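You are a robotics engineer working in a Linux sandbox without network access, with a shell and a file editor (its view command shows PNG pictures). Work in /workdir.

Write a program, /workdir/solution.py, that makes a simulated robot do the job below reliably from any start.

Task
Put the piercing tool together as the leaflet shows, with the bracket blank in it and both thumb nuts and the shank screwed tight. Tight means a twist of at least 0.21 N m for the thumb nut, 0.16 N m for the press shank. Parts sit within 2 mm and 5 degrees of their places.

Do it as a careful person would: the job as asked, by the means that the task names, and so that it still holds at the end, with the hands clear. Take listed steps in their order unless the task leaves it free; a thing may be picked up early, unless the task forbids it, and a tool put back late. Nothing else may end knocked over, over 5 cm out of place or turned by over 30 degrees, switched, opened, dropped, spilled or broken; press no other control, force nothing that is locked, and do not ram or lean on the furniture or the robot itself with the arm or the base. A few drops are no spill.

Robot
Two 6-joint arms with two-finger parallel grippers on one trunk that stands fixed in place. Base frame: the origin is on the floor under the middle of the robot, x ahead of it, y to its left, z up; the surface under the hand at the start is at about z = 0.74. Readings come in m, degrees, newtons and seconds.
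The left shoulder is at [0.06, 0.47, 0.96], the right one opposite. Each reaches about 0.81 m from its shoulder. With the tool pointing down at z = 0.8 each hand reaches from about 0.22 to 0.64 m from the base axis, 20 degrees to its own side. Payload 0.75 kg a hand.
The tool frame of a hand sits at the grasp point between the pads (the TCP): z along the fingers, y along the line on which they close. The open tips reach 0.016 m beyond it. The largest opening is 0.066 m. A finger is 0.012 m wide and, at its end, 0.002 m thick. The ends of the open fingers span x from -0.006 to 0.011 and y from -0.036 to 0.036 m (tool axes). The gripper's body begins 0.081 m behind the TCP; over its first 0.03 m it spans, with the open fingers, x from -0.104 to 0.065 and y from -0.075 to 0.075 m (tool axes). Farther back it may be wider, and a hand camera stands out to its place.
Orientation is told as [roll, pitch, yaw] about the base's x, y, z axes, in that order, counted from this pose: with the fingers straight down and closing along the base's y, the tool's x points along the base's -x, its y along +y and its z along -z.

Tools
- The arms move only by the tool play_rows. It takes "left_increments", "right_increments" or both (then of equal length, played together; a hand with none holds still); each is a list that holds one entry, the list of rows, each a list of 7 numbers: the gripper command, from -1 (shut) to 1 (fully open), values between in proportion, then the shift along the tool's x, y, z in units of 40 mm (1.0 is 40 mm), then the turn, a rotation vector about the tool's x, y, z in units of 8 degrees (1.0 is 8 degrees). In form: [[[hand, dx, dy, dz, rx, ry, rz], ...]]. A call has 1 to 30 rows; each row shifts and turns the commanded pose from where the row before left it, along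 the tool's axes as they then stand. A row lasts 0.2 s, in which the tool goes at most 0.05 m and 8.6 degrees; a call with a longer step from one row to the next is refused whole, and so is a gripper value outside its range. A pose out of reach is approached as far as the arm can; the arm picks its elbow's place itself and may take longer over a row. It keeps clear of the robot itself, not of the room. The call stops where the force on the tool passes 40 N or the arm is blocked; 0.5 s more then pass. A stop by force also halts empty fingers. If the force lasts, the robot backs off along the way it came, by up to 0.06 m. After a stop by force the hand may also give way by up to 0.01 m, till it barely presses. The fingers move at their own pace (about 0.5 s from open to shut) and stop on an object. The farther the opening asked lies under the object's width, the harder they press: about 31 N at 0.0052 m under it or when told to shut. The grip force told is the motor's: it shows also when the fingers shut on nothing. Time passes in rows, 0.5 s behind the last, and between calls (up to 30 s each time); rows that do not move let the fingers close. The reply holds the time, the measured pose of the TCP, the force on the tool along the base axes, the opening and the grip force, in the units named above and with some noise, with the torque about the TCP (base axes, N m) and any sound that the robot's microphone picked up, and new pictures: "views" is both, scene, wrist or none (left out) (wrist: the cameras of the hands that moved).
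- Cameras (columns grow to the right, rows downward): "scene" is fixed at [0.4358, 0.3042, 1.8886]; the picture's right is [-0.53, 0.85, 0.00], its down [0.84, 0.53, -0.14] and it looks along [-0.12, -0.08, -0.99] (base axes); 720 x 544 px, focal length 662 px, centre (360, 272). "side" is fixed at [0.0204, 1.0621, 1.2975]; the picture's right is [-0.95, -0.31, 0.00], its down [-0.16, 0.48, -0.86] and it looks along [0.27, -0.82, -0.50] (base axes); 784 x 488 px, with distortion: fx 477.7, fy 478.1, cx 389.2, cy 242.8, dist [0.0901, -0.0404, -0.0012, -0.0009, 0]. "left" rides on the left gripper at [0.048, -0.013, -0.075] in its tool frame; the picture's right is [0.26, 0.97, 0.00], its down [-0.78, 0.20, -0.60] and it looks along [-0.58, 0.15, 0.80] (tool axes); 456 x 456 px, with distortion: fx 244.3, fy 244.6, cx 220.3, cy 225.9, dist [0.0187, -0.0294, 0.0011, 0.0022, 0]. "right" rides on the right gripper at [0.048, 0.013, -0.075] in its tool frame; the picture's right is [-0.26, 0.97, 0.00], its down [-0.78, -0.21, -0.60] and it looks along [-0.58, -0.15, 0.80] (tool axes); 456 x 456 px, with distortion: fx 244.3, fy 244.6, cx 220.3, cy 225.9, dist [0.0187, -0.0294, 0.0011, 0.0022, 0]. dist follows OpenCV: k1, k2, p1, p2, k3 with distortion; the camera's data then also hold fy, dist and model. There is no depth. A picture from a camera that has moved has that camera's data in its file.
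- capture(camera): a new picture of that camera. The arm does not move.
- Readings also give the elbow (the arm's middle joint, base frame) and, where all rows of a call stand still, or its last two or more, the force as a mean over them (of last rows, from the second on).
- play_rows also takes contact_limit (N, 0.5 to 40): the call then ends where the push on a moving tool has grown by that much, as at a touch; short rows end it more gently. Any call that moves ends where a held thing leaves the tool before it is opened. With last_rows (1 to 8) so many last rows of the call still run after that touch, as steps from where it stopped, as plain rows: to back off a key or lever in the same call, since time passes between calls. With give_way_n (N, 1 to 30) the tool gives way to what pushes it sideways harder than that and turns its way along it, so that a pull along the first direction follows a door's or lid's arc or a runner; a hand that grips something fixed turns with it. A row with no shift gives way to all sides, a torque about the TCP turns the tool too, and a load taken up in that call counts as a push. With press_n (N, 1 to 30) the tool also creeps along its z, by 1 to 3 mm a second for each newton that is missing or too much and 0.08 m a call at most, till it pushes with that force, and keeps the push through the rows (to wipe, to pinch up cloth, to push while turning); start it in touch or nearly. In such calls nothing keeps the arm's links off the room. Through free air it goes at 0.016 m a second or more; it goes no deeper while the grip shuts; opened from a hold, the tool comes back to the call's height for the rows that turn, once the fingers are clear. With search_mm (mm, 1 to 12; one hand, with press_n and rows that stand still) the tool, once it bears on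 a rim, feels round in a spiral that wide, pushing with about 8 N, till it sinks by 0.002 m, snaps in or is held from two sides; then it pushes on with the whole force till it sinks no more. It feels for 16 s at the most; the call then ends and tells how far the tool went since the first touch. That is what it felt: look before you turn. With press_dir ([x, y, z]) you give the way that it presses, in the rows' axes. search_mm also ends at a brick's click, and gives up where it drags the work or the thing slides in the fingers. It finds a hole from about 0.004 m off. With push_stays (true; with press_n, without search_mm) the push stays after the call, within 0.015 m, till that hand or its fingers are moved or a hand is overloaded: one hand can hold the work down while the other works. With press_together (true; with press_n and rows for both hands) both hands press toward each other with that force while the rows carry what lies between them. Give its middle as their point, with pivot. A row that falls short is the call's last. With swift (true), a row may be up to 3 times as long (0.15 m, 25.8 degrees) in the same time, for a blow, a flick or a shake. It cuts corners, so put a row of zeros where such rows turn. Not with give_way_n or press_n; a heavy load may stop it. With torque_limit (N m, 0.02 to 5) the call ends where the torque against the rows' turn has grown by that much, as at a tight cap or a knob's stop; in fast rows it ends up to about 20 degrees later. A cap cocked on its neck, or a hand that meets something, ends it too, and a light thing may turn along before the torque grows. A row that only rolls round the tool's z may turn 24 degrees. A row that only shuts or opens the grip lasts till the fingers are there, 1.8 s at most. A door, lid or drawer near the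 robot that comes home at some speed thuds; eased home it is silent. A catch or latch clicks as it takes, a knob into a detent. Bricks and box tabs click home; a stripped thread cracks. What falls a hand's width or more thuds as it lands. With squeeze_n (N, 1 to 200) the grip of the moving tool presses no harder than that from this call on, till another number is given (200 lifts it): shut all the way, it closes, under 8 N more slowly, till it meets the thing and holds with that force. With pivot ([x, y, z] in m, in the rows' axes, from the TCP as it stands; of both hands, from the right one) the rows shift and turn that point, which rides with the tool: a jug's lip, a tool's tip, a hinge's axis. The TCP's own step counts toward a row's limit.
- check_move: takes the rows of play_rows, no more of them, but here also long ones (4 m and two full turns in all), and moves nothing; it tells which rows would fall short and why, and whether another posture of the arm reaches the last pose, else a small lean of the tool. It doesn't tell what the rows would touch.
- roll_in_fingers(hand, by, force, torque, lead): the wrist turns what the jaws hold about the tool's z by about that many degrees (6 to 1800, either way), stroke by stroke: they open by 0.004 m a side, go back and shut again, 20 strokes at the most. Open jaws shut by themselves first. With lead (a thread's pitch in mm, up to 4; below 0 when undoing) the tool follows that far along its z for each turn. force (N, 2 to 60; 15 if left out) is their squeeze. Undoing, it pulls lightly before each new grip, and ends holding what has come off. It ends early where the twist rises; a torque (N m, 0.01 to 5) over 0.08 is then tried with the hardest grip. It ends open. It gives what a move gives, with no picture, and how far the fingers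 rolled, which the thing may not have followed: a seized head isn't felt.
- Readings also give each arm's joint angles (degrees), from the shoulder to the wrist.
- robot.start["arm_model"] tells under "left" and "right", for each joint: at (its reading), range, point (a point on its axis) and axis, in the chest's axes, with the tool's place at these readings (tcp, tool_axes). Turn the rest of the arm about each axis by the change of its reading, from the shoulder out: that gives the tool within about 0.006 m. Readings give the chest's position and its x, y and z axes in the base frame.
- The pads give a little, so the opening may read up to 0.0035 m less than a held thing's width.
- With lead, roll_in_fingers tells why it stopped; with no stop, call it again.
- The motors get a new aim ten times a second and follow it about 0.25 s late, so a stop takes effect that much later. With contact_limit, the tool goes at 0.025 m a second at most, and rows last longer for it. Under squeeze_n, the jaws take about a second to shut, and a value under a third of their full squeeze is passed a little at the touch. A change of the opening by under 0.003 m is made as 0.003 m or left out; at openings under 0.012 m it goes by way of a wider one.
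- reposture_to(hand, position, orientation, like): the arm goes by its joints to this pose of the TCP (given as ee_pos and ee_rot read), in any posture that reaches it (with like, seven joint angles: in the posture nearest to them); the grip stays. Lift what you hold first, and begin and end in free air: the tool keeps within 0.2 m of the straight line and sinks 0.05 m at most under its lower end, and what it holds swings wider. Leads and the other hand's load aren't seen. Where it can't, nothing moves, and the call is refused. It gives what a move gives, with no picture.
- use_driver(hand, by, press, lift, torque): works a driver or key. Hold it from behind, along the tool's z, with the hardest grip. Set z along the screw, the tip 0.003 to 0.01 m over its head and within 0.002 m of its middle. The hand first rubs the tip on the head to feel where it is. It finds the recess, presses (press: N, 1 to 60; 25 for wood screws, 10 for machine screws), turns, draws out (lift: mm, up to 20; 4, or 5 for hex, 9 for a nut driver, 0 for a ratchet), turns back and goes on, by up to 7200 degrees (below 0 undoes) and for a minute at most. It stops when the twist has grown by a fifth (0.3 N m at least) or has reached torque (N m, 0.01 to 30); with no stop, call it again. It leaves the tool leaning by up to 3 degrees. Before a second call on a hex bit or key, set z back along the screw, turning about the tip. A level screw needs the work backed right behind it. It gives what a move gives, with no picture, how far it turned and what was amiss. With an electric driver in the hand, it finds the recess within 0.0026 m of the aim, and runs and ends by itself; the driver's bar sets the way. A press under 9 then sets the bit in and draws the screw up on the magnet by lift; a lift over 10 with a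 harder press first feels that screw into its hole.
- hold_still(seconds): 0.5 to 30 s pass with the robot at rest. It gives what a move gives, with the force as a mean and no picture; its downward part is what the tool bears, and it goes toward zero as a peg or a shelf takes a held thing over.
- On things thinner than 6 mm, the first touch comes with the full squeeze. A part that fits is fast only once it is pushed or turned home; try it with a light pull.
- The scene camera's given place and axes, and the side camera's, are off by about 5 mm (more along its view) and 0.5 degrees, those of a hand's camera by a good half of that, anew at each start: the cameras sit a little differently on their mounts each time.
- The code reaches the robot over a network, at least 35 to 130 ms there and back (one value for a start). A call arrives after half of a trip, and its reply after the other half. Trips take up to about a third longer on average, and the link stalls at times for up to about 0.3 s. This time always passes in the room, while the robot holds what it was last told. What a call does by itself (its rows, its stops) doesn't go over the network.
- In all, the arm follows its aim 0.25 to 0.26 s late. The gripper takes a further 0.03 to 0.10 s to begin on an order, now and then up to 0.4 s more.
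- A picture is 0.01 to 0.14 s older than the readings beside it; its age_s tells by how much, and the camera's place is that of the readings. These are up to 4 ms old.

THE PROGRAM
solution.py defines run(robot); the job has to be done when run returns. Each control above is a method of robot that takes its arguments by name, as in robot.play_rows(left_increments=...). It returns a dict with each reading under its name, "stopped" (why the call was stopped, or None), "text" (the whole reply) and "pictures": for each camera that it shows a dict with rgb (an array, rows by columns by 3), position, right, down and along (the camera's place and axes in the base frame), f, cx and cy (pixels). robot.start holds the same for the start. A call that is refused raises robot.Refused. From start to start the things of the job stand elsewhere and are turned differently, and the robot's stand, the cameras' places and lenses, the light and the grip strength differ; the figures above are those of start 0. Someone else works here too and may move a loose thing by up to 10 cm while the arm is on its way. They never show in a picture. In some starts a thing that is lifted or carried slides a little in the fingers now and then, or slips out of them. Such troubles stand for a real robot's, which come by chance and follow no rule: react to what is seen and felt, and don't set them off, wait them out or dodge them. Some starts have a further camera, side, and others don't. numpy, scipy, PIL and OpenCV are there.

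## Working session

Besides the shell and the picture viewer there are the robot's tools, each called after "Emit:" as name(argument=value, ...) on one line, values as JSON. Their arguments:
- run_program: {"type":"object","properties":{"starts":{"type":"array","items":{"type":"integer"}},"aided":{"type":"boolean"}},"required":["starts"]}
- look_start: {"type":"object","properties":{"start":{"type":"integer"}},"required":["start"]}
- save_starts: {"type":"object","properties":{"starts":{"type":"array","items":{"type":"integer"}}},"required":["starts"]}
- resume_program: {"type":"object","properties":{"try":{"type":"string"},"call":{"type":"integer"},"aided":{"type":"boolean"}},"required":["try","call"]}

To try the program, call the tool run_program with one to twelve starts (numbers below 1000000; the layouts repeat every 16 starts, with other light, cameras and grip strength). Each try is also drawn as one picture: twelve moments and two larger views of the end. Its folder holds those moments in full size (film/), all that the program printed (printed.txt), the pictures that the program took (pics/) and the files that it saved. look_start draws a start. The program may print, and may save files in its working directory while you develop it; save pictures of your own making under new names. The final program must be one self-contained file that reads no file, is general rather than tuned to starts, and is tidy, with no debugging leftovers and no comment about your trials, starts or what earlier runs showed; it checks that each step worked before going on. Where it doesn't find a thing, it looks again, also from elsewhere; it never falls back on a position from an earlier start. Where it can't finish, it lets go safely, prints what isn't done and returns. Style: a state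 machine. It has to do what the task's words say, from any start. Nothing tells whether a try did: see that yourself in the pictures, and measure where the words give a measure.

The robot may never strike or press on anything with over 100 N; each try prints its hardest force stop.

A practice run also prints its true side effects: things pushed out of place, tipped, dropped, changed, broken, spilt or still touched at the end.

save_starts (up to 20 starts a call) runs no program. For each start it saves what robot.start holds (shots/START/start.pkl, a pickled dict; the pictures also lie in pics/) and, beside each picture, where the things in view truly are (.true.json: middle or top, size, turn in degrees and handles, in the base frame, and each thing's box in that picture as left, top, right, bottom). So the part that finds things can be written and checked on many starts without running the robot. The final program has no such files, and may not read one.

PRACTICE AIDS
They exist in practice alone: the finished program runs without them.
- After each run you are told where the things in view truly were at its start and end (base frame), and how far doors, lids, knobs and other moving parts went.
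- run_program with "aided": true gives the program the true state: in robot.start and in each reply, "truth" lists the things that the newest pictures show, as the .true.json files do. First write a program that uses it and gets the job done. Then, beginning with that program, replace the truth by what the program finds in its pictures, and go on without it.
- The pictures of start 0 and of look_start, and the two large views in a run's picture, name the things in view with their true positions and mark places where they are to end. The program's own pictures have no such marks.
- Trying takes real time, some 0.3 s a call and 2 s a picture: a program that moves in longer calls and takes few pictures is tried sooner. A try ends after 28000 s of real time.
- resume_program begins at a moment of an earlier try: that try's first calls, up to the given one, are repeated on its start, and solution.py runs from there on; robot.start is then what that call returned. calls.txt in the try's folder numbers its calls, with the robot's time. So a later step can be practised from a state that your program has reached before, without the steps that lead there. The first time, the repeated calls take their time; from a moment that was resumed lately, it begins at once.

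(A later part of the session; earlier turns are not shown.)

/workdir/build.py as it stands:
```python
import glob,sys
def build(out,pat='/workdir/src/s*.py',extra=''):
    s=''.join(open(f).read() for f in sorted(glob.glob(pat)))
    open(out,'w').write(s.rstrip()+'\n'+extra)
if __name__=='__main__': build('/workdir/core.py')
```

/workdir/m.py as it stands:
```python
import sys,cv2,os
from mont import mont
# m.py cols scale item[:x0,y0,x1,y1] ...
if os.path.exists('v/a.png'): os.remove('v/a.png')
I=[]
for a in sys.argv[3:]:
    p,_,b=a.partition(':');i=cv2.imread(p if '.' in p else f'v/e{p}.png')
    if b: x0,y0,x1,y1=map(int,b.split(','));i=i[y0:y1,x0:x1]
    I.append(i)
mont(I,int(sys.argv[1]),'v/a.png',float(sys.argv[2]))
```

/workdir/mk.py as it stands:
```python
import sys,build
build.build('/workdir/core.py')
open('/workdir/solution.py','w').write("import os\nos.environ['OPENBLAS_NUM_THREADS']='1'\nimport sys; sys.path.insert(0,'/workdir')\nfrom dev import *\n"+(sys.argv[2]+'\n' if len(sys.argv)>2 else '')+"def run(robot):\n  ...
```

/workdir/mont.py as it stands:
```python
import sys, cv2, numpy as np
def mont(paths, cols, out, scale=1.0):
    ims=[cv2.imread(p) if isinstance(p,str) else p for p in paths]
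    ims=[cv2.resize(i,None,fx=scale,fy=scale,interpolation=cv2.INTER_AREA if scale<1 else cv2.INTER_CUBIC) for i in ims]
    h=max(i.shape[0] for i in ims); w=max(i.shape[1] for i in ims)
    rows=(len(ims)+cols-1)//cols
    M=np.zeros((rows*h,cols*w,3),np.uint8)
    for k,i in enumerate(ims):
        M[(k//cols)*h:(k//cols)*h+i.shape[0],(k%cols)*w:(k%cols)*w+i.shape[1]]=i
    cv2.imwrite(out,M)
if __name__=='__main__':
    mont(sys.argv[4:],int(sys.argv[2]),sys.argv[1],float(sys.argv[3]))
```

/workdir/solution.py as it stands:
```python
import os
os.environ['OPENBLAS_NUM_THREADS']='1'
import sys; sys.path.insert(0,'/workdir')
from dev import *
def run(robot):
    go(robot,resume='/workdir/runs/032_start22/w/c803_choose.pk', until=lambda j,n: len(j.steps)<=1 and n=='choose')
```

```bash
cd /workdir && grep -v "move\|   roll\|mean" runs/035_start22/log.txt | grep -v "see.* base\|see.* plate" | cut -c1-170 | head -90
```

```text
[803 0s] STATE choose thumb nut on the left cpu 1
[807 1245s]    survey807 0.3s + nut(303,-63) - 
[807 1245s]    plan nut(303,-63) left lean -0 cost 1.1 stop None
[807 1245s] STATE pick thumb nut on the left cpu 1
[808 1246s]    grip l 66.0 -> 65.9 0.0 
[811 1256s]    see811 thumb nut True 0.64 n381 d1.0 [-2.  -1.5  0.5  0.   0.1 -0. ]
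[811 1256s] STATE choose thumb nut on the left cpu 2
[814 1266s]    survey814 0.2s +  - 
[814 1266s]    plan nut//(302,-64) right OTHER lean 130 cost 26.0 stop (1, array([ 325., -112.,  120.]))
[814 1266s] STATE pick thumb nut on the left cpu 8
[815 1273s]    grip r 66.0 -> 65.9 0.0 
[818 1282s]    see818 thumb nut True 0.53 n520 d1.3 [-1.4 -1.1  0.2  0.3  0.4  0. ]
[819 1283s]    grip r 38.4 -> 38.2 0.1 
[820 1285s] STATE take thumb nut on the left cpu 8
[823 1288s]    see823 thumb nut True 0.74 n422 d0.9 [-0.5  0.   0.4 -0.1  0.   0. ]
[825 1290s]    grip r 0.0 -> 27.0 22.2 
[825 1290s] STATE lift thumb nut on the left cpu 9
[827 1292s]    see827 thumb nut True 0.71 n342 d0.9 [ 0.6 -0.3  0.4 -0.1  3.6  0.1]
[827 1292s] STATE set_down thumb nut on the left cpu 9
[830 1301s]    see830 thumb nut True 0.72 n354 d1.1 JUMP [ 0.6  0.2 -2.5  0.1 -2.8 -0.1]
[835 1307s]    grip r 34.4 -> 33.8 0.0 
[837 1309s] STATE choose thumb nut on the left cpu 9
[839 1316s]    survey839 0.2s +  - 
[839 1316s]    plan nut/(325,-111,120) right lean 38 cost 8.9 stop (0, array([303.,  20.,   0.]))
[839 1316s] STATE pick thumb nut on the left cpu 11
[840 1318s]    grip r 66.0 -> 65.9 0.1 
[842 1326s]    see842 thumb nut True 0.78 n441 d0.7 [ 0.4 -0.5 -0.  -0.2 -0.1  0.4]
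[842 1326s]    see842 wooden block True 0.85 n642 d2.4 [ 1.3 -1.2  0.3  0.1 -0.8 -0.5]
[843 1327s]    grip r 38.4 -> 38.2 0.1 
[845 1329s] STATE take thumb nut on the left cpu 11
[848 1333s]    see848 thumb nut True 0.68 n397 d0.8 [ 0.4 -0.1 -0.2  0.1  0.1 -0.2]
[849 1334s]    grip r 0.0 -> 27.0 21.4 
[849 1334s] STATE lift thumb nut on the left cpu 11
[851 1336s]    see851 thumb nut True 0.74 n286 d0.7 [-0.1 -0.1  1.  -0.3  2.2 -0.1]
[851 1336s] STATE set_down thumb nut on the left cpu 12
[853 1341s]    see853 thumb nut True 0.86 n289 d4.5 [ 0.4 -0.  -1.1  0.5 -0.1  0.4]
[858 1347s]    grip r 34.4 -> 34.9 1.5 
[860 1349s] STATE choose thumb nut on the left cpu 12
[863 1358s]    survey863 0.2s +  - 
[863 1358s]    plan nut(304,21) left lean -0 cost 0.9 stop None
[863 1358s] STATE pick thumb nut on the left cpu 12
[864 1359s]    grip l 66.0 -> 65.9 0.0 
[867 1368s]    see867 thumb nut True 0.80 n298 d1.1 [ 0.  -0.   0.4 -0.2  0.1 -0. ]
[868 1369s]    grip l 38.4 -> 38.2 0.1 
[869 1371s] STATE take thumb nut on the left cpu 13
[872 1374s]    see872 thumb nut True 0.88 n389 d1.7 [-0.6 -0.2  0.9 -0.   0.3 -0. ]
[876 1377s]    grip l 0.0 -> 27.0 22.3 
[876 1377s] STATE lift thumb nut on the left cpu 13
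[878 1380s]    see878 thumb nut True 0.83 n292 d0.4 [-0.3  0.1  0.2 -0.4 -0.2  0. ]
[878 1380s] STATE bring thumb nut on the left cpu 13
[879 1383s] STATE line_up thumb nut on the left cpu 13
[880 1384s]    see880 thumb nut True 0.83 n296 d0.2 [-0.1 -0.   0.1  0.1  0.  -0. ]
[885 1388s] STATE insert thumb nut on the left cpu 14
[889 1393s]    see889 thumb nut True 0.86 n293 d0.2 [ 0.3 -0.  -0.3  0.1  0.4  0. ]
[889 1393s] STATE start_thread thumb nut on the left cpu 14
[897 1402s] STATE turn thumb nut on the left cpu 14
[902 1406s]    grip l 38.4 -> 38.2 0.0 
[902 1406s] STATE regrip thumb nut on the left cpu 14
[907 1414s]    grip l 0.0 -> 27.4 22.6 
[908 1415s] STATE turn thumb nut on the left cpu 14
[925 1430s]    grip l 38.4 -> 38.2 0.1 
[925 1430s] STATE regrip thumb nut on the left cpu 14
[929 1436s]    grip l 0.0 -> 27.0 22.3 
[930 1437s] STATE turn thumb nut on the left cpu 14
[947 1451s]    grip l 38.4 -> 38.2 0.1 
[947 1451s] STATE regrip thumb nut on the left cpu 14
[951 1458s]    grip l 0.0 -> 27.0 21.7 
[952 1459s] STATE turn thumb nut on the left cpu 15
[969 1474s]    grip l 38.4 -> 38.2 0.0 
[969 1474s] STATE regrip thumb nut on the left cpu 15
[973 1480s]    grip l 0.0 -> 27.0 21.6 
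[974 1481s] STATE turn thumb nut on the left cpu 15
[991 1495s]    grip l 38.4 -> 38.2 0.1 
[991 1495s] STATE regrip thumb nut on the left cpu 15
[995 1502s]    grip l 0.0 -> 27.0 22.3 
[996 1503s] STATE turn thumb nut on the left cpu 15
[1013 1517s]    grip l 38.4 -> 38.2 0.0 
[1013 1517s] STATE regrip thumb nut on the left cpu 15
[1018 1524s]    grip l 0.0 -> 27.4 21.7 
[1019 1525s] STATE turn thumb nut on the left cpu 16
[1036 1539s]    grip l 38.4 -> 38.2 0.1 
[1036 1539s] STATE regrip thumb nut on the left cpu 16
[1040 1546s]    grip l 0.0 -> 27.4 21.7 
[1041 1547s] STATE turn thumb nut on the left cpu 16
[1048 1554s]    grip l 38.4 -> 38.2 0.0 
[1048 1554s] STATE regrip thumb nut on the left cpu 16
[1051 1558s]    see1051 thumb nut True 0.85 n191 d1.8 [-0.4 -0.8  0.3  0.   0.  -0. ]
[1054 1561s]    grip l 0.0 -> 29.2 21.9 
[1055 1562s] STATE turn thumb nut on the left cpu 16
[1061 1567s]    grip l 38.4 -> 38.2 0.0 
```

```bash
cd /workdir && tail -8 runs/035_start22/log.txt | cut -c1-160; python m.py 3 0.55 runs/035_start22/w/o811.jpg runs/035_start22/w/o867.jpg runs/035_start22/w/o1064.jpg
```

```text
[1063 1574s]    move l 16.2 off [-0.5 -0.2 -0.8 -0.1  0.  -0.5] F [ 4.4 -3.1 -0.8] b [ 0.4  0.3 -0.1 -0.   0.1  0.1] 
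[1064 1574s]    see1064 base True 0.78 n428 d0.9 [ 0.6  0.4 -0.2  0.  -0.   0.2]
[1064 1574s]    see1064 top plate True 0.94 n927 d1.3 [-0.4  0.   0.5 -0.  -0.1 -0.1]
[1064 1574s]    see1064 punch plate True 0.93 n557 d1.1 [-0.2 -0.3 -0.1  0.  -0.  -0.2]
[1064 1574s]    see1064 die plate True 0.50 n362 d0.8 [-0.2 -0.2  0.1 -0.  -0.  -0.1]
[1064 1574s]    see1064 thumb nut True 0.73 n343 d1.1 [ 0.7  0.  -4.1 -0.9  0.1 -0. ]
[1064 1574s] DONE thumb nut on the left tries 6 misses 0 strokes 9 [ 0.6  0.1 -0. ] tilt 0.0
[1064 1574s] STATE choose press shank cpu 17
```

View /workdir/v/a.png

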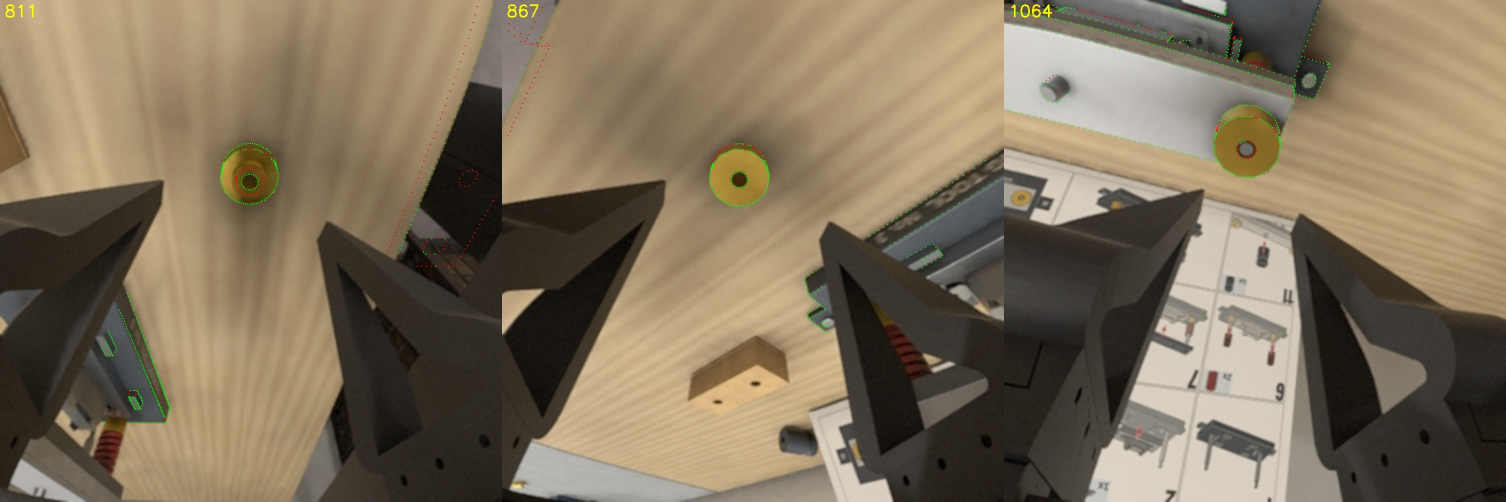

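```bash
cd /workdir && python -c "
import build;build.build('/workdir/solution.py')" && head -30 solution.py && wc solution.py && rm -rf runs/033_start44 && df -h /workdir | tail -1
```

```text
import functools

import cv2
import numpy as np
from scipy import linalg, ndimage
from scipy.spatial import ConvexHull
from scipy.spatial.transform import Rotation

MM = 0.001
DEG = np.pi / 180
TABLE = 0.74
UP = np.array([0.0, 0.0, 1.0])
TOOL_DOWN = np.diag([-1.0, 1.0, -1.0])


# ------------------------------------------------------------------ poses

def rot_x(a):
    c, s = np.cos(a), np.sin(a)
    return np.array([[1, 0, 0], [0, c, -s], [0, s, c]])


def rot_y(a):
    c, s = np.cos(a), np.sin(a)
    return np.array([[c, 0, s], [0, 1, 0], [-s, 0, c]])


def rot_z(a):
    c, s = np.cos(a), np.sin(a)
    return np.array([[c, -s, 0], [s, c, 0], [0, 0, 1]])
  2666  15886 132059 solution.py
/dev/vda        252G  4.9G   77G   6% /
```

Emit:
run_program(starts=[49,51])

```text
start 49: the program ran to its end; ended at 1728 s after 1074 calls; force stops 0; side effects: none; picture: runs/036_start49/film.png
truly, at the start (base frame, m): die plate middle [0.242, 0.328, 0.759], turned 105.0 degrees; bracket blank middle [0.329, 0.532, 0.75], turned -178.0 degrees; punch plate middle [0.419, 0.331, 0.745], turned 14.0 degrees; top plate middle [0.486, -0.192, 0.753], turned 74.0 degrees; die bush middle [0.309, 0.42, 0.747], turned -71.0 degrees; brass spacer middle [0.496, 0.05, 0.75], turned 54.0 degrees; die spring middle [0.474, 0.148, 0.759], turned -61.0 degrees; piercing punch middle [0.254, -0.095, 0.745], turned -31.0 degrees; die bush middle [0.472, 0.429, 0.747], turned -152.0 degrees; brass spacer middle [0.277, 0.173, 0.75], turned 153.0 degrees; die spring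 middle [0.206, 0.114, 0.759], turned 156.0 degrees; piercing punch middle [0.353, -0.292, 0.745], turned -91.0 degrees; thumb nut middle [0.322, 0.021, 0.747], turned 81.0 degrees; thumb nut middle [0.309, -0.061, 0.747], turned -85.0 degrees; press shank middle [0.388, -0.163, 0.753], turned -101.0 degrees; leaflet middle [0.614, 0.139, 0.883], turned -89.0 degrees
truly, at the end (base frame, m): die plate middle [0.385, 0.155, 0.777], turned -90.0 degrees; bracket blank middle [0.385, 0.156, 0.782], turned -90.0 degrees; punch plate middle [0.385, 0.155, 0.821], turned 90.0 degrees; top plate middle [0.386, 0.156, 0.839], turned 90.0 degrees; die bush middle [0.386, 0.196, 0.765], turned 34.0 degrees; brass spacer middle [0.385, 0.239, 0.768], turned -51.0 degrees; die spring middle [0.386, 0.239, 0.797], turned 172.0 degrees; piercing punch middle [0.385, 0.196, 0.812], turned 114.0 degrees; die bush middle [0.386, 0.113, 0.765], turned 114.0 degrees; brass spacer middle [0.386, 0.071, 0.768], turned -25.0 degrees; die spring middle [0.385, 0.07, 0.797], turned -23.0 degrees; piercing punch middle [0.385, 0.113, 0.812], turned -64.0 degrees; thumb nut middle [0.36, 0.027, 0.751], turned 124.0 degrees; thumb nut middle [0.385, 0.071, 0.848], turned -151.0 degrees; press shank middle [0.388, -0.163, 0.753], turned -101.0 degrees
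Trouble: stopped in row 9 (left hand): the held thing left the tool; the commanded pose is now the measured one
Trouble: stopped in row 4 (right hand): the held thing left the tool; the commanded pose is now the measured one
Trouble: stopped in row 4 (left hand): the held thing left the tool; the commanded pose is now the measured one
Trouble: stopped in row 5 (left hand): the held thing left the tool; the commanded pose is now the measured one
Not done: thumb nut on the left, press shank

start 51: the program ran to its end; ended at 1996 s after 1345 calls; force stops 0; side effects: none; picture: runs/036_start51/film.png
truly, at the start (base frame, m): die plate middle [0.301, 0.131, 0.759], turned -122.0 degrees; bracket blank middle [0.371, 0.57, 0.75], turned 103.0 degrees; punch plate middle [0.521, 0.128, 0.745], turned -78.0 degrees; top plate middle [0.487, -0.212, 0.753], turned -94.0 degrees; die bush middle [0.548, 0.343, 0.747], turned -177.0 degrees; brass spacer middle [0.254, 0.277, 0.75], turned 62.0 degrees; die spring middle [0.492, 0.445, 0.759], turned 156.0 degrees; piercing punch middle [0.371, -0.053, 0.745], turned -71.0 degrees; die bush middle [0.326, 0.265, 0.747], turned -112.0 degrees; brass spacer middle [0.447, 0.283, 0.75], turned 70.0 degrees; die spring middle [0.401, 0.288, 0.759], turned -31.0 degrees; piercing punch middle [0.675, -0.182, 0.745], turned 8.0 degrees; thumb nut middle [0.265, -0.035, 0.747], turned 95.0 degrees; thumb nut middle [0.305, -0.171, 0.747], turned -42.0 degrees; press shank middle [0.602, -0.143, 0.753], turned 77.0 degrees; leaflet middle [0.664, 0.135, 0.883], turned -89.0 degrees
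truly, at the end (base frame, m): die plate middle [0.435, 0.104, 0.777], turned -90.0 degrees; bracket blank middle [0.435, 0.104, 0.782], turned -90.0 degrees; punch plate middle [0.435, 0.104, 0.821], turned -90.0 degrees; top plate middle [0.436, 0.105, 0.839], turned 90.0 degrees; die bush middle [0.435, 0.063, 0.765], turned -119.0 degrees; brass spacer middle [0.436, 0.188, 0.768], turned -69.0 degrees; die spring middle [0.435, 0.189, 0.797], turned -24.0 degrees; piercing punch middle [0.435, 0.063, 0.812], turned 100.0 degrees; die bush middle [0.435, 0.145, 0.765], turned 38.0 degrees; brass spacer middle [0.436, 0.021, 0.768], turned -112.0 degrees; die spring middle [0.435, 0.021, 0.797], turned -129.0 degrees; piercing punch middle [0.435, 0.146, 0.812], turned 110.0 degrees; thumb nut middle [0.435, 0.021, 0.848], turned -60.0 degrees; thumb nut middle [0.435, 0.189, 0.848], turned -80.0 degrees; press shank middle [0.436, 0.105, 0.863], turned 8.0 degrees
The piercing tool is together, with the nuts and the shank tight.
```

```bash
cd /workdir/runs/036_start49 && ls . film | head -40; ls pics | wc -l; grep -n "left the tool" calls.txt | cut -c1-200; tail -5 calls.txt | cut -c1-200; head -3 calls.txt | cut -c1-200
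```

```text
.:
calls.txt
film
film.png
pics
printed.txt
solution.py

film:
00_0s.png
01_85s.png
02_210s.png
03_386s.png
04_598s.png
05_783s.png
06_1013s.png
07_1375s.png
08_1458s.png
09_1542s.png
10_1643s.png
11_1728s.png
402
1070 1717.3 s play_rows
1071 1718.1 s play_rows
1072 1719.7 s play_rows
1073 1726.4 s play_rows
1074 1728.4 s play_rows
1 4.5 s play_rows
2 5.3 s reposture_to
3 12.0 s play_rows
```

View /workdir/runs/036_start49/film.png

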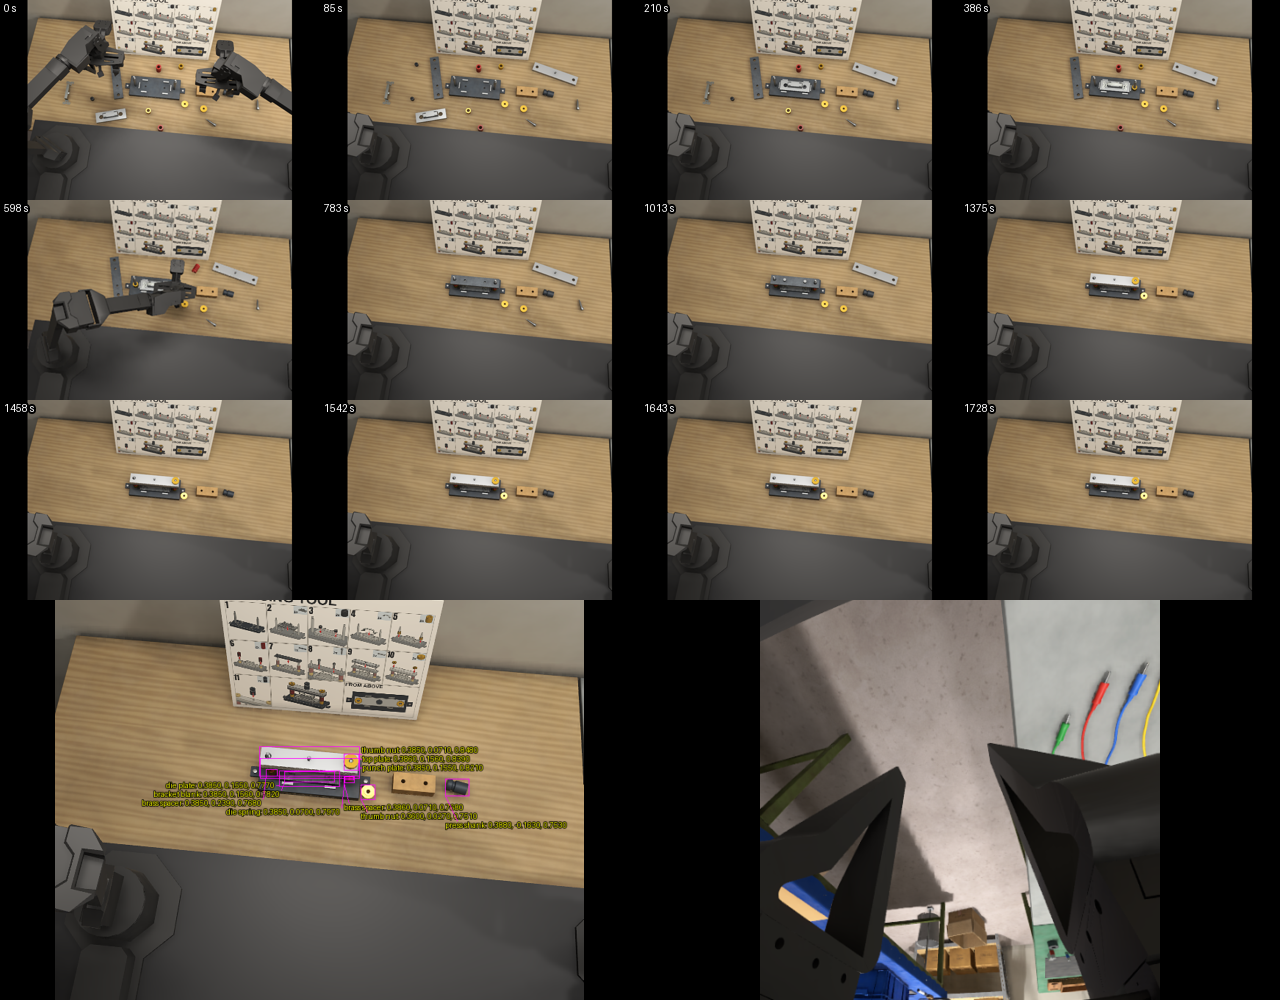

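```bash
cd /workdir && python mk.py ""
```

```text
(no output)
```

Emit:
run_program(starts=[49,52,55,58,59,60,61,63])

```text
start 49: the program ran to its end; ended at 827 s after 388 calls; force stops 0; side effects: none; picture: runs/037_start49/film.png
truly, at the start (base frame, m): die plate middle [0.242, 0.328, 0.759], turned 105.0 degrees; bracket blank middle [0.329, 0.532, 0.75], turned -178.0 degrees; punch plate middle [0.419, 0.331, 0.745], turned 14.0 degrees; top plate middle [0.486, -0.192, 0.753], turned 74.0 degrees; die bush middle [0.309, 0.42, 0.747], turned -71.0 degrees; brass spacer middle [0.496, 0.05, 0.75], turned 54.0 degrees; die spring middle [0.474, 0.148, 0.759], turned -61.0 degrees; piercing punch middle [0.254, -0.095, 0.745], turned -31.0 degrees; die bush middle [0.472, 0.429, 0.747], turned -152.0 degrees; brass spacer middle [0.277, 0.173, 0.75], turned 153.0 degrees; die spring middle [0.206, 0.114, 0.759], turned 156.0 degrees; piercing punch middle [0.353, -0.292, 0.745], turned -91.0 degrees; thumb nut middle [0.322, 0.021, 0.747], turned 81.0 degrees; thumb nut middle [0.309, -0.061, 0.747], turned -85.0 degrees; press shank middle [0.388, -0.163, 0.753], turned -101.0 degrees; leaflet middle [0.614, 0.139, 0.883], turned -89.0 degrees
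truly, at the end (base frame, m): die plate middle [0.385, 0.155, 0.777], turned -90.0 degrees; bracket blank middle [0.385, 0.154, 0.782], turned -90.0 degrees; punch plate middle [0.419, 0.331, 0.745], turned 14.0 degrees; top plate middle [0.486, -0.192, 0.753], turned 74.0 degrees; die bush middle [0.385, 0.195, 0.765], turned 31.0 degrees; brass spacer middle [0.385, 0.07, 0.768], turned 38.0 degrees; die spring middle [0.474, 0.148, 0.759], turned -61.0 degrees; piercing punch middle [0.254, -0.095, 0.745], turned -31.0 degrees; die bush middle [0.385, 0.113, 0.765], turned 115.0 degrees; brass spacer middle [0.261, 0.096, 0.75], turned 46.0 degrees; die spring middle [0.206, 0.114, 0.759], turned 156.0 degrees; piercing punch middle [0.353, -0.292, 0.745], turned -91.0 degrees; thumb nut middle [0.322, 0.021, 0.747], turned 81.0 degrees; thumb nut middle [0.309, -0.061, 0.747], turned -85.0 degrees; press shank middle [0.388, -0.163, 0.753], turned -101.0 degrees
[199] Trouble: stopped in row 8 (left hand): the held thing left the tool; the commanded pose is now the measured on
[388] Not done: brass spacer on the left, die spring on the right, die spring on the left, punch plate, piercing pun
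end report brass spacer on the left calls 388 t 827 cpu 76

start 52: the program ran to its end; ended at 1784 s after 1318 calls; force stops 0; side effects: none; picture: runs/037_start52/film.png
truly, at the start (base frame, m): die plate middle [0.368, 0.407, 0.759], turned -60.0 degrees; bracket blank middle [0.43, 0.62, 0.75], turned -165.0 degrees; punch plate middle [0.526, 0.524, 0.745], turned -90.0 degrees; top plate middle [0.582, -0.186, 0.753], turned 45.0 degrees; die bush middle [0.372, 0.192, 0.747], turned -133.0 degrees; brass spacer middle [0.339, 0.112, 0.75], turned -133.0 degrees; die spring middle [0.611, 0.393, 0.759], turned -169.0 degrees; piercing punch middle [0.451, -0.14, 0.745], turned -29.0 degrees; die bush middle [0.413, 0.061, 0.747], turned 177.0 degrees; brass spacer middle [0.389, 0.249, 0.75], turned -92.0 degrees; die spring middle [0.299, 0.552, 0.759], turned 152.0 degrees; piercing punch middle [0.431, -0.016, 0.745], turned -50.0 degrees; thumb nut middle [0.369, -0.01, 0.747], turned 167.0 degrees; thumb nut middle [0.585, 0.098, 0.747], turned -44.0 degrees; press shank middle [0.336, -0.147, 0.753], turned 72.0 degrees
truly, at the end (base frame, m): die plate middle [0.485, 0.205, 0.777], turned 90.0 degrees; bracket blank middle [0.486, 0.204, 0.782], turned -90.0 degrees; punch plate middle [0.485, 0.204, 0.821], turned -90.0 degrees; top plate middle [0.485, 0.205, 0.839], turned -90.0 degrees; die bush middle [0.485, 0.163, 0.765], turned 137.0 degrees; brass spacer middle [0.486, 0.288, 0.768], turned -132.0 degrees; die spring middle [0.485, 0.121, 0.797], turned 158.0 degrees; piercing punch middle [0.485, 0.163, 0.812], turned 91.0 degrees; die bush middle [0.485, 0.246, 0.765], turned -91.0 degrees; brass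 spacer middle [0.486, 0.121, 0.768], turned 24.0 degrees; die spring middle [0.485, 0.289, 0.797], turned 138.0 degrees; piercing punch middle [0.486, 0.245, 0.812], turned 88.0 degrees; thumb nut middle [0.485, 0.121, 0.848], turned -179.0 degrees; thumb nut middle [0.485, 0.289, 0.848], turned -35.0 degrees; press shank middle [0.485, 0.205, 0.863], turned 157.0 degrees
[1318] The piercing tool is together, with the nuts and the shank tight.
end report ALL calls 1318 t 1784 cpu 87

start 55: the program ran to its end; ended at 1081 s after 595 calls; force stops 0; side effects: none; picture: runs/037_start55/film.png
truly, at the start (base frame, m): die plate middle [0.459, 0.454, 0.759], turned 13.0 degrees; bracket blank middle [0.471, 0.624, 0.75], turned -68.0 degrees; punch plate middle [0.687, 0.543, 0.745], turned -115.0 degrees; top plate middle [0.691, -0.191, 0.753], turned 74.0 degrees; die bush middle [0.284, 0.478, 0.747], turned 89.0 degrees; brass spacer middle [0.419, 0.211, 0.75], turned -65.0 degrees; die spring middle [0.579, 0.224, 0.759], turned -134.0 degrees; piercing punch middle [0.32, 0.121, 0.745], turned 70.0 degrees; die bush middle [0.615, 0.374, 0.747], turned 108.0 degrees; brass spacer middle [0.357, 0.281, 0.75], turned -25.0 degrees; die spring middle [0.58, 0.141, 0.759], turned 148.0 degrees; piercing punch middle [0.593, 0.073, 0.745], turned 126.0 degrees; thumb nut middle [0.473, -0.198, 0.747], turned 80.0 degrees; thumb nut middle [0.308, 0.019, 0.747], turned -99.0 degrees; press shank middle [0.383, 0.082, 0.753], turned 74.0 degrees; leaflet middle [0.719, 0.147, 0.883], turned -91.0 degrees
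truly, at the end (base frame, m): die plate middle [0.486, 0.154, 0.777], turned 90.0 degrees; bracket blank middle [0.486, 0.155, 0.782], turned -90.0 degrees; punch plate middle [0.687, 0.543, 0.745], turned -115.0 degrees; top plate middle [0.691, -0.191, 0.753], turned 74.0 degrees; die bush middle [0.485, 0.195, 0.765], turned 179.0 degrees; brass spacer middle [0.485, 0.239, 0.768], turned -51.0 degrees; die spring middle [0.588, 0.268, 0.751], turned -92.0 degrees; piercing punch middle [0.32, 0.121, 0.745], turned 70.0 degrees; die bush middle [0.485, 0.113, 0.765], turned 170.0 degrees; brass spacer middle [0.486, 0.071, 0.768], turned 156.0 degrees; die spring middle [0.485, 0.07, 0.797], turned 157.0 degrees; piercing punch middle [0.296, -0.117, 0.745], turned 150.0 degrees; thumb nut middle [0.473, -0.198, 0.747], turned 80.0 degrees; thumb nut middle [0.308, 0.019, 0.747], turned -99.0 degrees; press shank middle [0.383, 0.082, 0.753], turned 74.0 degrees
[70] Trouble: stopped in row 7 (left hand): the held thing left the tool; the commanded pose is now the measured on
[333] Trouble: stopped in row 5 (left hand): the held thing left the tool; the commanded pose is now the measured on
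[595] Not done: die spring on the left, punch plate, piercing punch on the right, piercing punch on the left, top pl
end report die spring on the left calls 595 t 1081 cpu 78

start 58: the program ran to its end; ended at 2183 s after 1403 calls; force stops 0; side effects: none; picture: runs/037_start58/film.png
truly, at the start (base frame, m): die plate middle [0.222, 0.321, 0.759], turned -104.0 degrees; bracket blank middle [0.459, 0.438, 0.75], turned -172.0 degrees; punch plate middle [0.389, 0.271, 0.745], turned -174.0 degrees; top plate middle [0.552, -0.322, 0.753], turned -104.0 degrees; die bush middle [0.418, 0.33, 0.747], turned -6.0 degrees; brass spacer middle [0.224, 0.052, 0.75], turned -176.0 degrees; die spring middle [0.315, 0.532, 0.759], turned -137.0 degrees; piercing punch middle [0.452, -0.183, 0.745], turned 62.0 degrees; die bush middle [0.27, 0.189, 0.747], turned 131.0 degrees; brass spacer middle [0.225, 0.551, 0.75], turned 146.0 degrees; die spring middle [0.291, 0.336, 0.759], turned -67.0 degrees; piercing punch middle [0.294, -0.163, 0.745], turned -13.0 degrees; thumb nut middle [0.263, -0.317, 0.747], turned 144.0 degrees; thumb nut middle [0.23, -0.087, 0.747], turned -137.0 degrees; press shank middle [0.442, -0.35, 0.753], turned 133.0 degrees; leaflet middle [0.586, 0.047, 0.883], turned -89.0 degrees
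truly, at the end (base frame, m): die plate middle [0.386, 0.055, 0.777], turned 90.0 degrees; bracket blank middle [0.386, 0.054, 0.782], turned -90.0 degrees; punch plate middle [0.386, 0.055, 0.821], turned -90.0 degrees; top plate middle [0.386, 0.056, 0.839], turned -90.0 degrees; die bush middle [0.386, 0.013, 0.765], turned -98.0 degrees; brass spacer middle [0.385, -0.028, 0.768], turned 4.0 degrees; die spring middle [0.386, 0.139, 0.797], turned 25.0 degrees; piercing punch middle [0.385, 0.096, 0.812], turned 112.0 degrees; brass spacer middle [0.386, 0.139, 0.768], turned -51.0 degrees; die spring middle [0.385, -0.029, 0.797], turned 98.0 degrees; piercing punch middle [0.385, 0.015, 0.812], turned 100.0 degrees; thumb nut middle [0.385, -0.029, 0.848], turned 173.0 degrees; thumb nut middle [0.385, 0.139, 0.848], turned 30.0 degrees; press shank middle [0.386, 0.056, 0.863], turned -38.0 degrees
[1403] The piercing tool is together, with the nuts and the shank tight.
end report ALL calls 1403 t 2183 cpu 146

start 59: the program ran to its end; ended at 1782 s after 1294 calls; force stops 0; side effects: none; picture: runs/037_start59/film.png
truly, at the start (base frame, m): die plate middle [0.354, 0.383, 0.759], turned 85.0 degrees; bracket blank middle [0.346, 0.558, 0.75], turned 20.0 degrees; punch plate middle [0.559, 0.385, 0.745], turned 62.0 degrees; top plate middle [0.638, -0.258, 0.753], turned 128.0 degrees; die bush middle [0.435, 0.301, 0.747], turned -76.0 degrees; brass spacer middle [0.609, 0.073, 0.75], turned -166.0 degrees; die spring middle [0.301, 0.1, 0.759], turned 126.0 degrees; piercing punch middle [0.367, 0.099, 0.745], turned 134.0 degrees; die bush middle [0.605, 0.128, 0.747], turned 6.0 degrees; brass spacer middle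 [0.324, 0.185, 0.75], turned -12.0 degrees; die spring middle [0.427, 0.432, 0.759], turned 114.0 degrees; piercing punch middle [0.409, 0.023, 0.745], turned -156.0 degrees; thumb nut middle [0.379, 0.278, 0.747], turned 33.0 degrees; thumb nut middle [0.403, -0.041, 0.747], turned -172.0 degrees; press shank middle [0.346, -0.044, 0.753], turned 104.0 degrees
truly, at the end (base frame, m): die plate middle [0.486, 0.154, 0.777], turned -90.0 degrees; bracket blank middle [0.486, 0.155, 0.782], turned -89.0 degrees; punch plate middle [0.485, 0.154, 0.821], turned -90.0 degrees; top plate middle [0.485, 0.154, 0.839], turned -90.0 degrees; die bush middle [0.486, 0.113, 0.765], turned 111.0 degrees; brass spacer middle [0.486, 0.238, 0.768], turned -142.0 degrees; die spring middle [0.485, 0.071, 0.797], turned 68.0 degrees; piercing punch middle [0.485, 0.196, 0.812], turned 96.0 degrees; die bush middle [0.485, 0.196, 0.765], turned -24.0 degrees; brass spacer middle [0.485, 0.07, 0.768], turned 155.0 degrees; die spring middle [0.485, 0.238, 0.797], turned 114.0 degrees; piercing punch middle [0.486, 0.113, 0.812], turned 96.0 degrees; thumb nut middle [0.485, 0.071, 0.848], turned 95.0 degrees; thumb nut middle [0.485, 0.239, 0.848], turned -151.0 degrees; press shank middle [0.485, 0.154, 0.863], turned 160.0 degrees
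[577] Trouble: the left arm fell short
[1114] Trouble: the fingers miss the press shank
[1294] The piercing tool is together, with the nuts and the shank tight.
end report ALL calls 1294 t 1782 cpu 94

start 60: the program ran to its end; ended at 943 s after 490 calls; force stops 0; side effects: none; picture: runs/037_start60/film.png
truly, at the start (base frame, m): die plate middle [0.249, 0.217, 0.759], turned -47.0 degrees; bracket blank middle [0.247, 0.405, 0.75], turned 86.0 degrees; punch plate middle [0.546, 0.506, 0.745], turned 91.0 degrees; top plate middle [0.566, -0.219, 0.753], turned 41.0 degrees; die bush middle [0.311, 0.389, 0.747], turned -44.0 degrees; brass spacer middle [0.444, 0.56, 0.75], turned 101.0 degrees; die spring middle [0.459, 0.428, 0.759], turned 16.0 degrees; piercing punch middle [0.276, -0.125, 0.745], turned -115.0 degrees; die bush middle [0.214, 0.601, 0.747], turned 149.0 degrees; brass spacer middle [0.394, 0.406, 0.75], turned -11.0 degrees; die spring middle [0.362, 0.334, 0.759], turned 165.0 degrees; piercing punch middle [0.416, -0.054, 0.745], turned 159.0 degrees; thumb nut middle [0.425, -0.237, 0.747], turned 107.0 degrees; thumb nut middle [0.317, -0.052, 0.747], turned 27.0 degrees; press shank middle [0.306, -0.183, 0.753], turned 77.0 degrees; leaflet middle [0.586, 0.119, 0.883], turned -80.0 degrees
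truly, at the end (base frame, m): die plate middle [0.386, 0.154, 0.777], turned 90.0 degrees; bracket blank middle [0.385, 0.154, 0.782], turned -90.0 degrees; punch plate middle [0.546, 0.506, 0.745], turned 91.0 degrees; top plate middle [0.49, -0.249, 0.753], turned 41.0 degrees; die bush middle [0.385, 0.113, 0.765], turned -119.0 degrees; brass spacer middle [0.386, 0.071, 0.768], turned -67.0 degrees; die spring middle [0.386, 0.071, 0.797], turned 67.0 degrees; piercing punch middle [0.276, -0.125, 0.745], turned -115.0 degrees; die bush middle [0.386, 0.195, 0.765], turned -121.0 degrees; brass spacer middle [0.386, 0.239, 0.768], turned -175.0 degrees; die spring middle [0.386, 0.239, 0.797], turned 22.0 degrees; piercing punch middle [0.416, -0.054, 0.745], turned 159.0 degrees; thumb nut middle [0.425, -0.237, 0.747], turned 107.0 degrees; thumb nut middle [0.317, -0.052, 0.747], turned 27.0 degrees; press shank middle [0.306, -0.183, 0.753], turned 77.0 degrees
[490] Not done: punch plate, piercing punch on the right, piercing punch on the left, top plate, thumb nut on the ri
end report punch plate calls 490 t 943 cpu 74

start 61: the program ran to its end; ended at 1892 s after 1347 calls; force stops 0; side effects: none; picture: runs/037_start61/film.png
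truly, at the start (base frame, m): die plate middle [0.262, 0.121, 0.759], turned 100.0 degrees; bracket blank middle [0.252, 0.488, 0.75], turned -98.0 degrees; punch plate middle [0.491, 0.32, 0.745], turned -89.0 degrees; top plate middle [0.496, -0.344, 0.753], turned 91.0 degrees; die bush middle [0.298, 0.322, 0.747], turned 89.0 degrees; brass spacer middle [0.394, 0.304, 0.75], turned -100.0 degrees; die spring middle [0.431, 0.243, 0.759], turned 9.0 degrees; piercing punch middle [0.479, -0.143, 0.745], turned -169.0 degrees; die bush middle [0.22, 0.252, 0.747], turned -112.0 degrees; brass spacer middle [0.468, 0.061, 0.75], turned -70.0 degrees; die spring middle [0.341, 0.215, 0.759], turned -8.0 degrees; piercing punch middle [0.326, -0.316, 0.745], turned 23.0 degrees; thumb nut middle [0.29, -0.106, 0.747], turned -50.0 degrees; thumb nut middle [0.323, -0.253, 0.747], turned -176.0 degrees; press shank middle [0.482, -0.048, 0.753], turned 124.0 degrees; leaflet middle [0.616, 0.052, 0.883], turned -89.0 degrees
truly, at the end (base frame, m): die plate middle [0.386, 0.054, 0.777], turned -90.0 degrees; bracket blank middle [0.385, 0.054, 0.782], turned -89.0 degrees; punch plate middle [0.385, 0.055, 0.821], turned -90.0 degrees; top plate middle [0.385, 0.056, 0.839], turned 90.0 degrees; die bush middle [0.385, 0.013, 0.765], turned 27.0 degrees; brass spacer middle [0.385, -0.03, 0.768], turned 6.0 degrees; die spring middle [0.386, -0.029, 0.797], turned -37.0 degrees; piercing punch middle [0.385, 0.096, 0.812], turned 131.0 degrees; die bush middle [0.386, 0.096, 0.765], turned 158.0 degrees; brass spacer middle [0.386, 0.139, 0.768], turned 66.0 degrees; die spring middle [0.385, 0.138, 0.797], turned -172.0 degrees; piercing punch middle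 [0.385, 0.014, 0.812], turned 92.0 degrees; thumb nut middle [0.385, -0.029, 0.848], turned -30.0 degrees; thumb nut middle [0.385, 0.139, 0.848], turned -6.0 degrees; press shank middle [0.385, 0.056, 0.863], turned 167.0 degrees
[644] Trouble: stopped in row 1 (right hand): the held thing left the tool; the commanded pose is now the measured o
[1347] The piercing tool is together, with the nuts and the shank tight.
end report ALL calls 1347 t 1892 cpu 97

start 63: the program ran to its end; ended at 2015 s after 1338 calls; force stops 0; side effects: none; picture: runs/037_start63/film.png
truly, at the start (base frame, m): die plate middle [0.445, 0.282, 0.759], turned -14.0 degrees; bracket blank middle [0.314, 0.532, 0.75], turned -51.0 degrees; punch plate middle [0.53, 0.516, 0.745], turned -120.0 degrees; top plate middle [0.501, -0.291, 0.753], turned -124.0 degrees; die bush middle [0.353, 0.111, 0.747], turned 179.0 degrees; brass spacer middle [0.341, 0.317, 0.75], turned -116.0 degrees; die spring middle [0.575, 0.33, 0.759], turned 171.0 degrees; piercing punch middle [0.25, -0.028, 0.745], turned -68.0 degrees; die bush middle [0.364, 0.424, 0.747], turned 49.0 degrees; brass spacer middle [0.341, 0.197, 0.75], turned 128.0 degrees; die spring middle [0.248, 0.11, 0.759], turned 63.0 degrees; piercing punch middle [0.374, -0.226, 0.745], turned 165.0 degrees; thumb nut middle [0.696, -0.215, 0.747], turned 99.0 degrees; thumb nut middle [0.262, -0.242, 0.747], turned -81.0 degrees; press shank middle [0.345, -0.349, 0.753], turned -155.0 degrees; leaflet middle [0.613, 0.045, 0.883], turned -90.0 degrees
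truly, at the end (base frame, m): die plate middle [0.435, 0.105, 0.777], turned 90.0 degrees; bracket blank middle [0.435, 0.106, 0.782], turned -90.0 degrees; punch plate middle [0.436, 0.104, 0.821], turned 90.0 degrees; top plate middle [0.435, 0.105, 0.839], turned -90.0 degrees; die bush middle [0.435, 0.063, 0.765], turned 88.0 degrees; brass spacer middle [0.435, 0.188, 0.768], turned -86.0 degrees; die spring middle [0.435, 0.02, 0.797], turned -117.0 degrees; piercing punch middle [0.436, 0.146, 0.812], turned 99.0 degrees; die bush middle [0.436, 0.146, 0.765], turned 153.0 degrees; brass spacer middle [0.435, 0.02, 0.768], turned -98.0 degrees; die spring middle [0.435, 0.188, 0.797], turned -115.0 degrees; piercing punch middle [0.435, 0.063, 0.812], turned 95.0 degrees; thumb nut middle [0.435, 0.189, 0.848], turned -165.0 degrees; thumb nut middle [0.435, 0.021, 0.848], turned -92.0 degrees; press shank middle [0.435, 0.105, 0.863], turned 154.0 degrees
[1338] The piercing tool is together, with the nuts and the shank tight.
end report ALL calls 1338 t 2015 cpu 94
```

```bash
cd /workdir && awk '/^\[2[5-9][0-9] |^\[3[0-9][0-9] /' runs/037_start49/log.txt | grep -v "   move\|see.* base\|grip" | cut -c1-200 | head -70; grep "survey" runs/037_start49/log.txt | head -5 | cut -c1-420
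```

```text
[252 496s] STATE take brass spacer on the right cpu 49
[255 499s]    see255 brass spacer True 0.89 n387 d1.0 [-0.2  0.4  0.1  0.3  0.1 -0. ]
[259 503s] STATE lift brass spacer on the right cpu 49
[261 505s]    see261 brass spacer True 0.88 n297 d0.4 [ 0.4 -0.  -0.7  0.2 -0.4  0. ]
[261 505s] STATE bring brass spacer on the right cpu 49
[262 508s] STATE line_up brass spacer on the right cpu 49
[263 509s]    see263 die plate True 0.77 n1877 d2.2 [-0.3  0.2 -0.7  0.1  0.1 -0. ]
[263 509s]    see263 brass spacer True 0.93 n303 d0.3 [ 0.4 -0.  -0.4 -0.1  0.6 -0. ]
[269 514s]    see269 die plate True 0.76 n1932 d2.6 [-0.1  0.2 -0.8  0.1  0.   0. ]
[269 514s]    see269 brass spacer True 0.93 n300 d0.2 [ 0.2  0.  -0.2 -0.1  0.2 -0. ]
[269 514s] STATE insert brass spacer on the right cpu 50
[273 518s]    see273 brass spacer True 0.89 n304 d0.3 [ 0.1  0.  -0.1 -0.2  0.2 -0. ]
[273 518s] STATE push_home brass spacer on the right cpu 50
[285 532s] STATE release brass spacer on the right cpu 50
[288 538s] STATE check brass spacer on the right cpu 50
[290 545s]    see290 die plate True 0.70 n1636 d2.1 [ 0.2 -0.2  0.3  0.  -0.2  0.1]
[290 545s]    see290 brass spacer True 0.92 n224 d1.2 [ 1.5 -0.4 -0.5 -0.1 -0.5  0.1]
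[290 545s] DONE brass spacer on the right tries 9 misses 0 strokes 0 [ 1.  -0.3  0. ] tilt 0.0
[290 545s] STATE choose brass spacer on the left cpu 51
[293 553s]    survey293 0.3s +  - 
[293 553s]    plan spacer(258,96) left lean -0 cost 0.7 stop None
[293 553s] STATE pick brass spacer on the left cpu 52
[297 564s]    see297 brass spacer False 0.32 n291 d0.7 [-0.6 -2.6 -0.1 -0.1 -0.  -0. ]
[297 564s]    survey297 0.3s + spacer(259,96) - 
[297 564s] STATE choose brass spacer on the left cpu 53
[300 572s]    survey300 0.3s +  - 
[300 572s]    plan spacer(259,96) left lean -0 cost 0.7 stop None
[300 572s] STATE pick brass spacer on the left cpu 54
[304 585s]    see304 brass spacer False 0.34 n292 d1.3 [ 1.2  2.  -1.  -0.1  0.   0. ]
[304 585s]    survey304 0.4s + spacer(259,98) punch/(165,68,86) - 
[304 585s] STATE choose brass spacer on the left cpu 55
[307 596s]    survey307 0.3s +  - 
[307 596s]    plan spacer(259,98) left lean -0 cost 0.7 stop None
[307 596s] STATE pick brass spacer on the left cpu 56
[311 607s]    see311 brass spacer False 0.36 n294 d0.9 [ 1.2  1.3 -0.5  0.2  0.  -0. ]
[311 607s]    survey311 0.3s + spacer(259,98) - 
[311 607s] STATE choose brass spacer on the left cpu 57
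[314 617s]    survey314 0.2s +  - 
[314 617s]    plan spacer(259,98) left lean 3 cost 0.7 stop None
[314 617s] STATE pick brass spacer on the left cpu 58
[318 627s]    see318 brass spacer False 0.31 n283 d0.5 [-0.  -1.8 -0.1 -0.  -0.1 -0. ]
[318 627s]    survey318 0.2s + spacer(259,96) - 
[318 627s] STATE choose brass spacer on the left cpu 59
[321 635s]    survey321 0.2s +  - 
[321 635s]    plan spacer(259,96) left lean 3 cost 0.7 stop None
[321 635s] STATE pick brass spacer on the left cpu 60
[324 645s]    see324 brass spacer False 0.28 n288 d0.8 [-2.7 -1.9 -0.1  0.1  0.1 -0. ]
[324 645s]    survey324 0.3s + spacer(258,96) - 
[324 645s] STATE choose brass spacer on the left cpu 61
[327 653s]    survey327 0.2s +  - 
[327 653s]    plan spacer(258,96) left lean 10 cost 1.1 stop None
[327 653s] STATE pick brass spacer on the left cpu 62
[331 663s]    see331 brass spacer False 0.33 n280 d1.1 [ 3.2  3.3 -0.3 -0.  -0.1  0. ]
[331 663s]    survey331 0.3s + spacer(260,96) - 
[331 663s] STATE choose brass spacer on the left cpu 63
[334 671s]    survey334 0.2s +  - 
[334 671s]    plan spacer(260,96) left lean -6 cost 1.2 stop None
[334 671s] STATE pick brass spacer on the left cpu 64
[338 683s]    see338 brass spacer False 0.38 n306 d0.6 [ 1.9  2.4 -0.  -0.1 -0.1  0. ]
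[338 683s]    survey338 0.3s + spacer(259,96) - 
[338 683s] STATE choose brass spacer on the left cpu 64
[341 692s]    survey341 0.2s +  - 
[341 692s]    plan spacer(259,96) left lean 10 cost 1.5 stop None
[341 692s] STATE pick brass spacer on the left cpu 65
[344 701s]    see344 brass spacer False 0.32 n275 d0.5 [-0.  -1.2  0.1 -0.  -0.1 -0. ]
[344 701s]    survey344 0.3s + spacer(259,95) - 
[344 701s] STATE choose brass spacer on the left cpu 66
[347 709s]    survey347 0.2s +  - 
[347 709s]    plan spacer(259,95) left lean -0 cost 1.6 stop None
[347 709s] STATE pick brass spacer on the left cpu 67
[5 13s]    survey5 6.2s + leaflet(620,138,-90) base(393,154,-90) top plate(493,-197,73) punch plate(425,330,15) die plate(248,327,105) blank(334,529,-179) shank/(392,-166,77) nut(314,-62) nut(327,19) die spring(478,145) spacer(501,48) die spring(210,112) nut(394,-47) punch/(259,-96,-122) punch/(359,-293,-178) spacer(282,170) die bush(313,419) die bush(476,427) block(389,-72,90) - 
[24 88s]    survey24 3.3s + top plate(489,-193,73) punch plate(418,331,15) die plate(242,330,105) block(385,-68,90) blank(329,532,-179) shank/(386,-162,77) nut(322,21) nut(309,-60) die spring(474,149) spacer(497,50) spacer(277,173) die spring(204,115) punch/(254,-94,-122) punch/(353,-291,179) die bush(473,431) die bush(309,422) - 
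[26 96s]    survey26 0.2s +  - 
[28 100s]    survey28 0.3s +  - 
[65 163s]    survey65 0.3s +  - 
```

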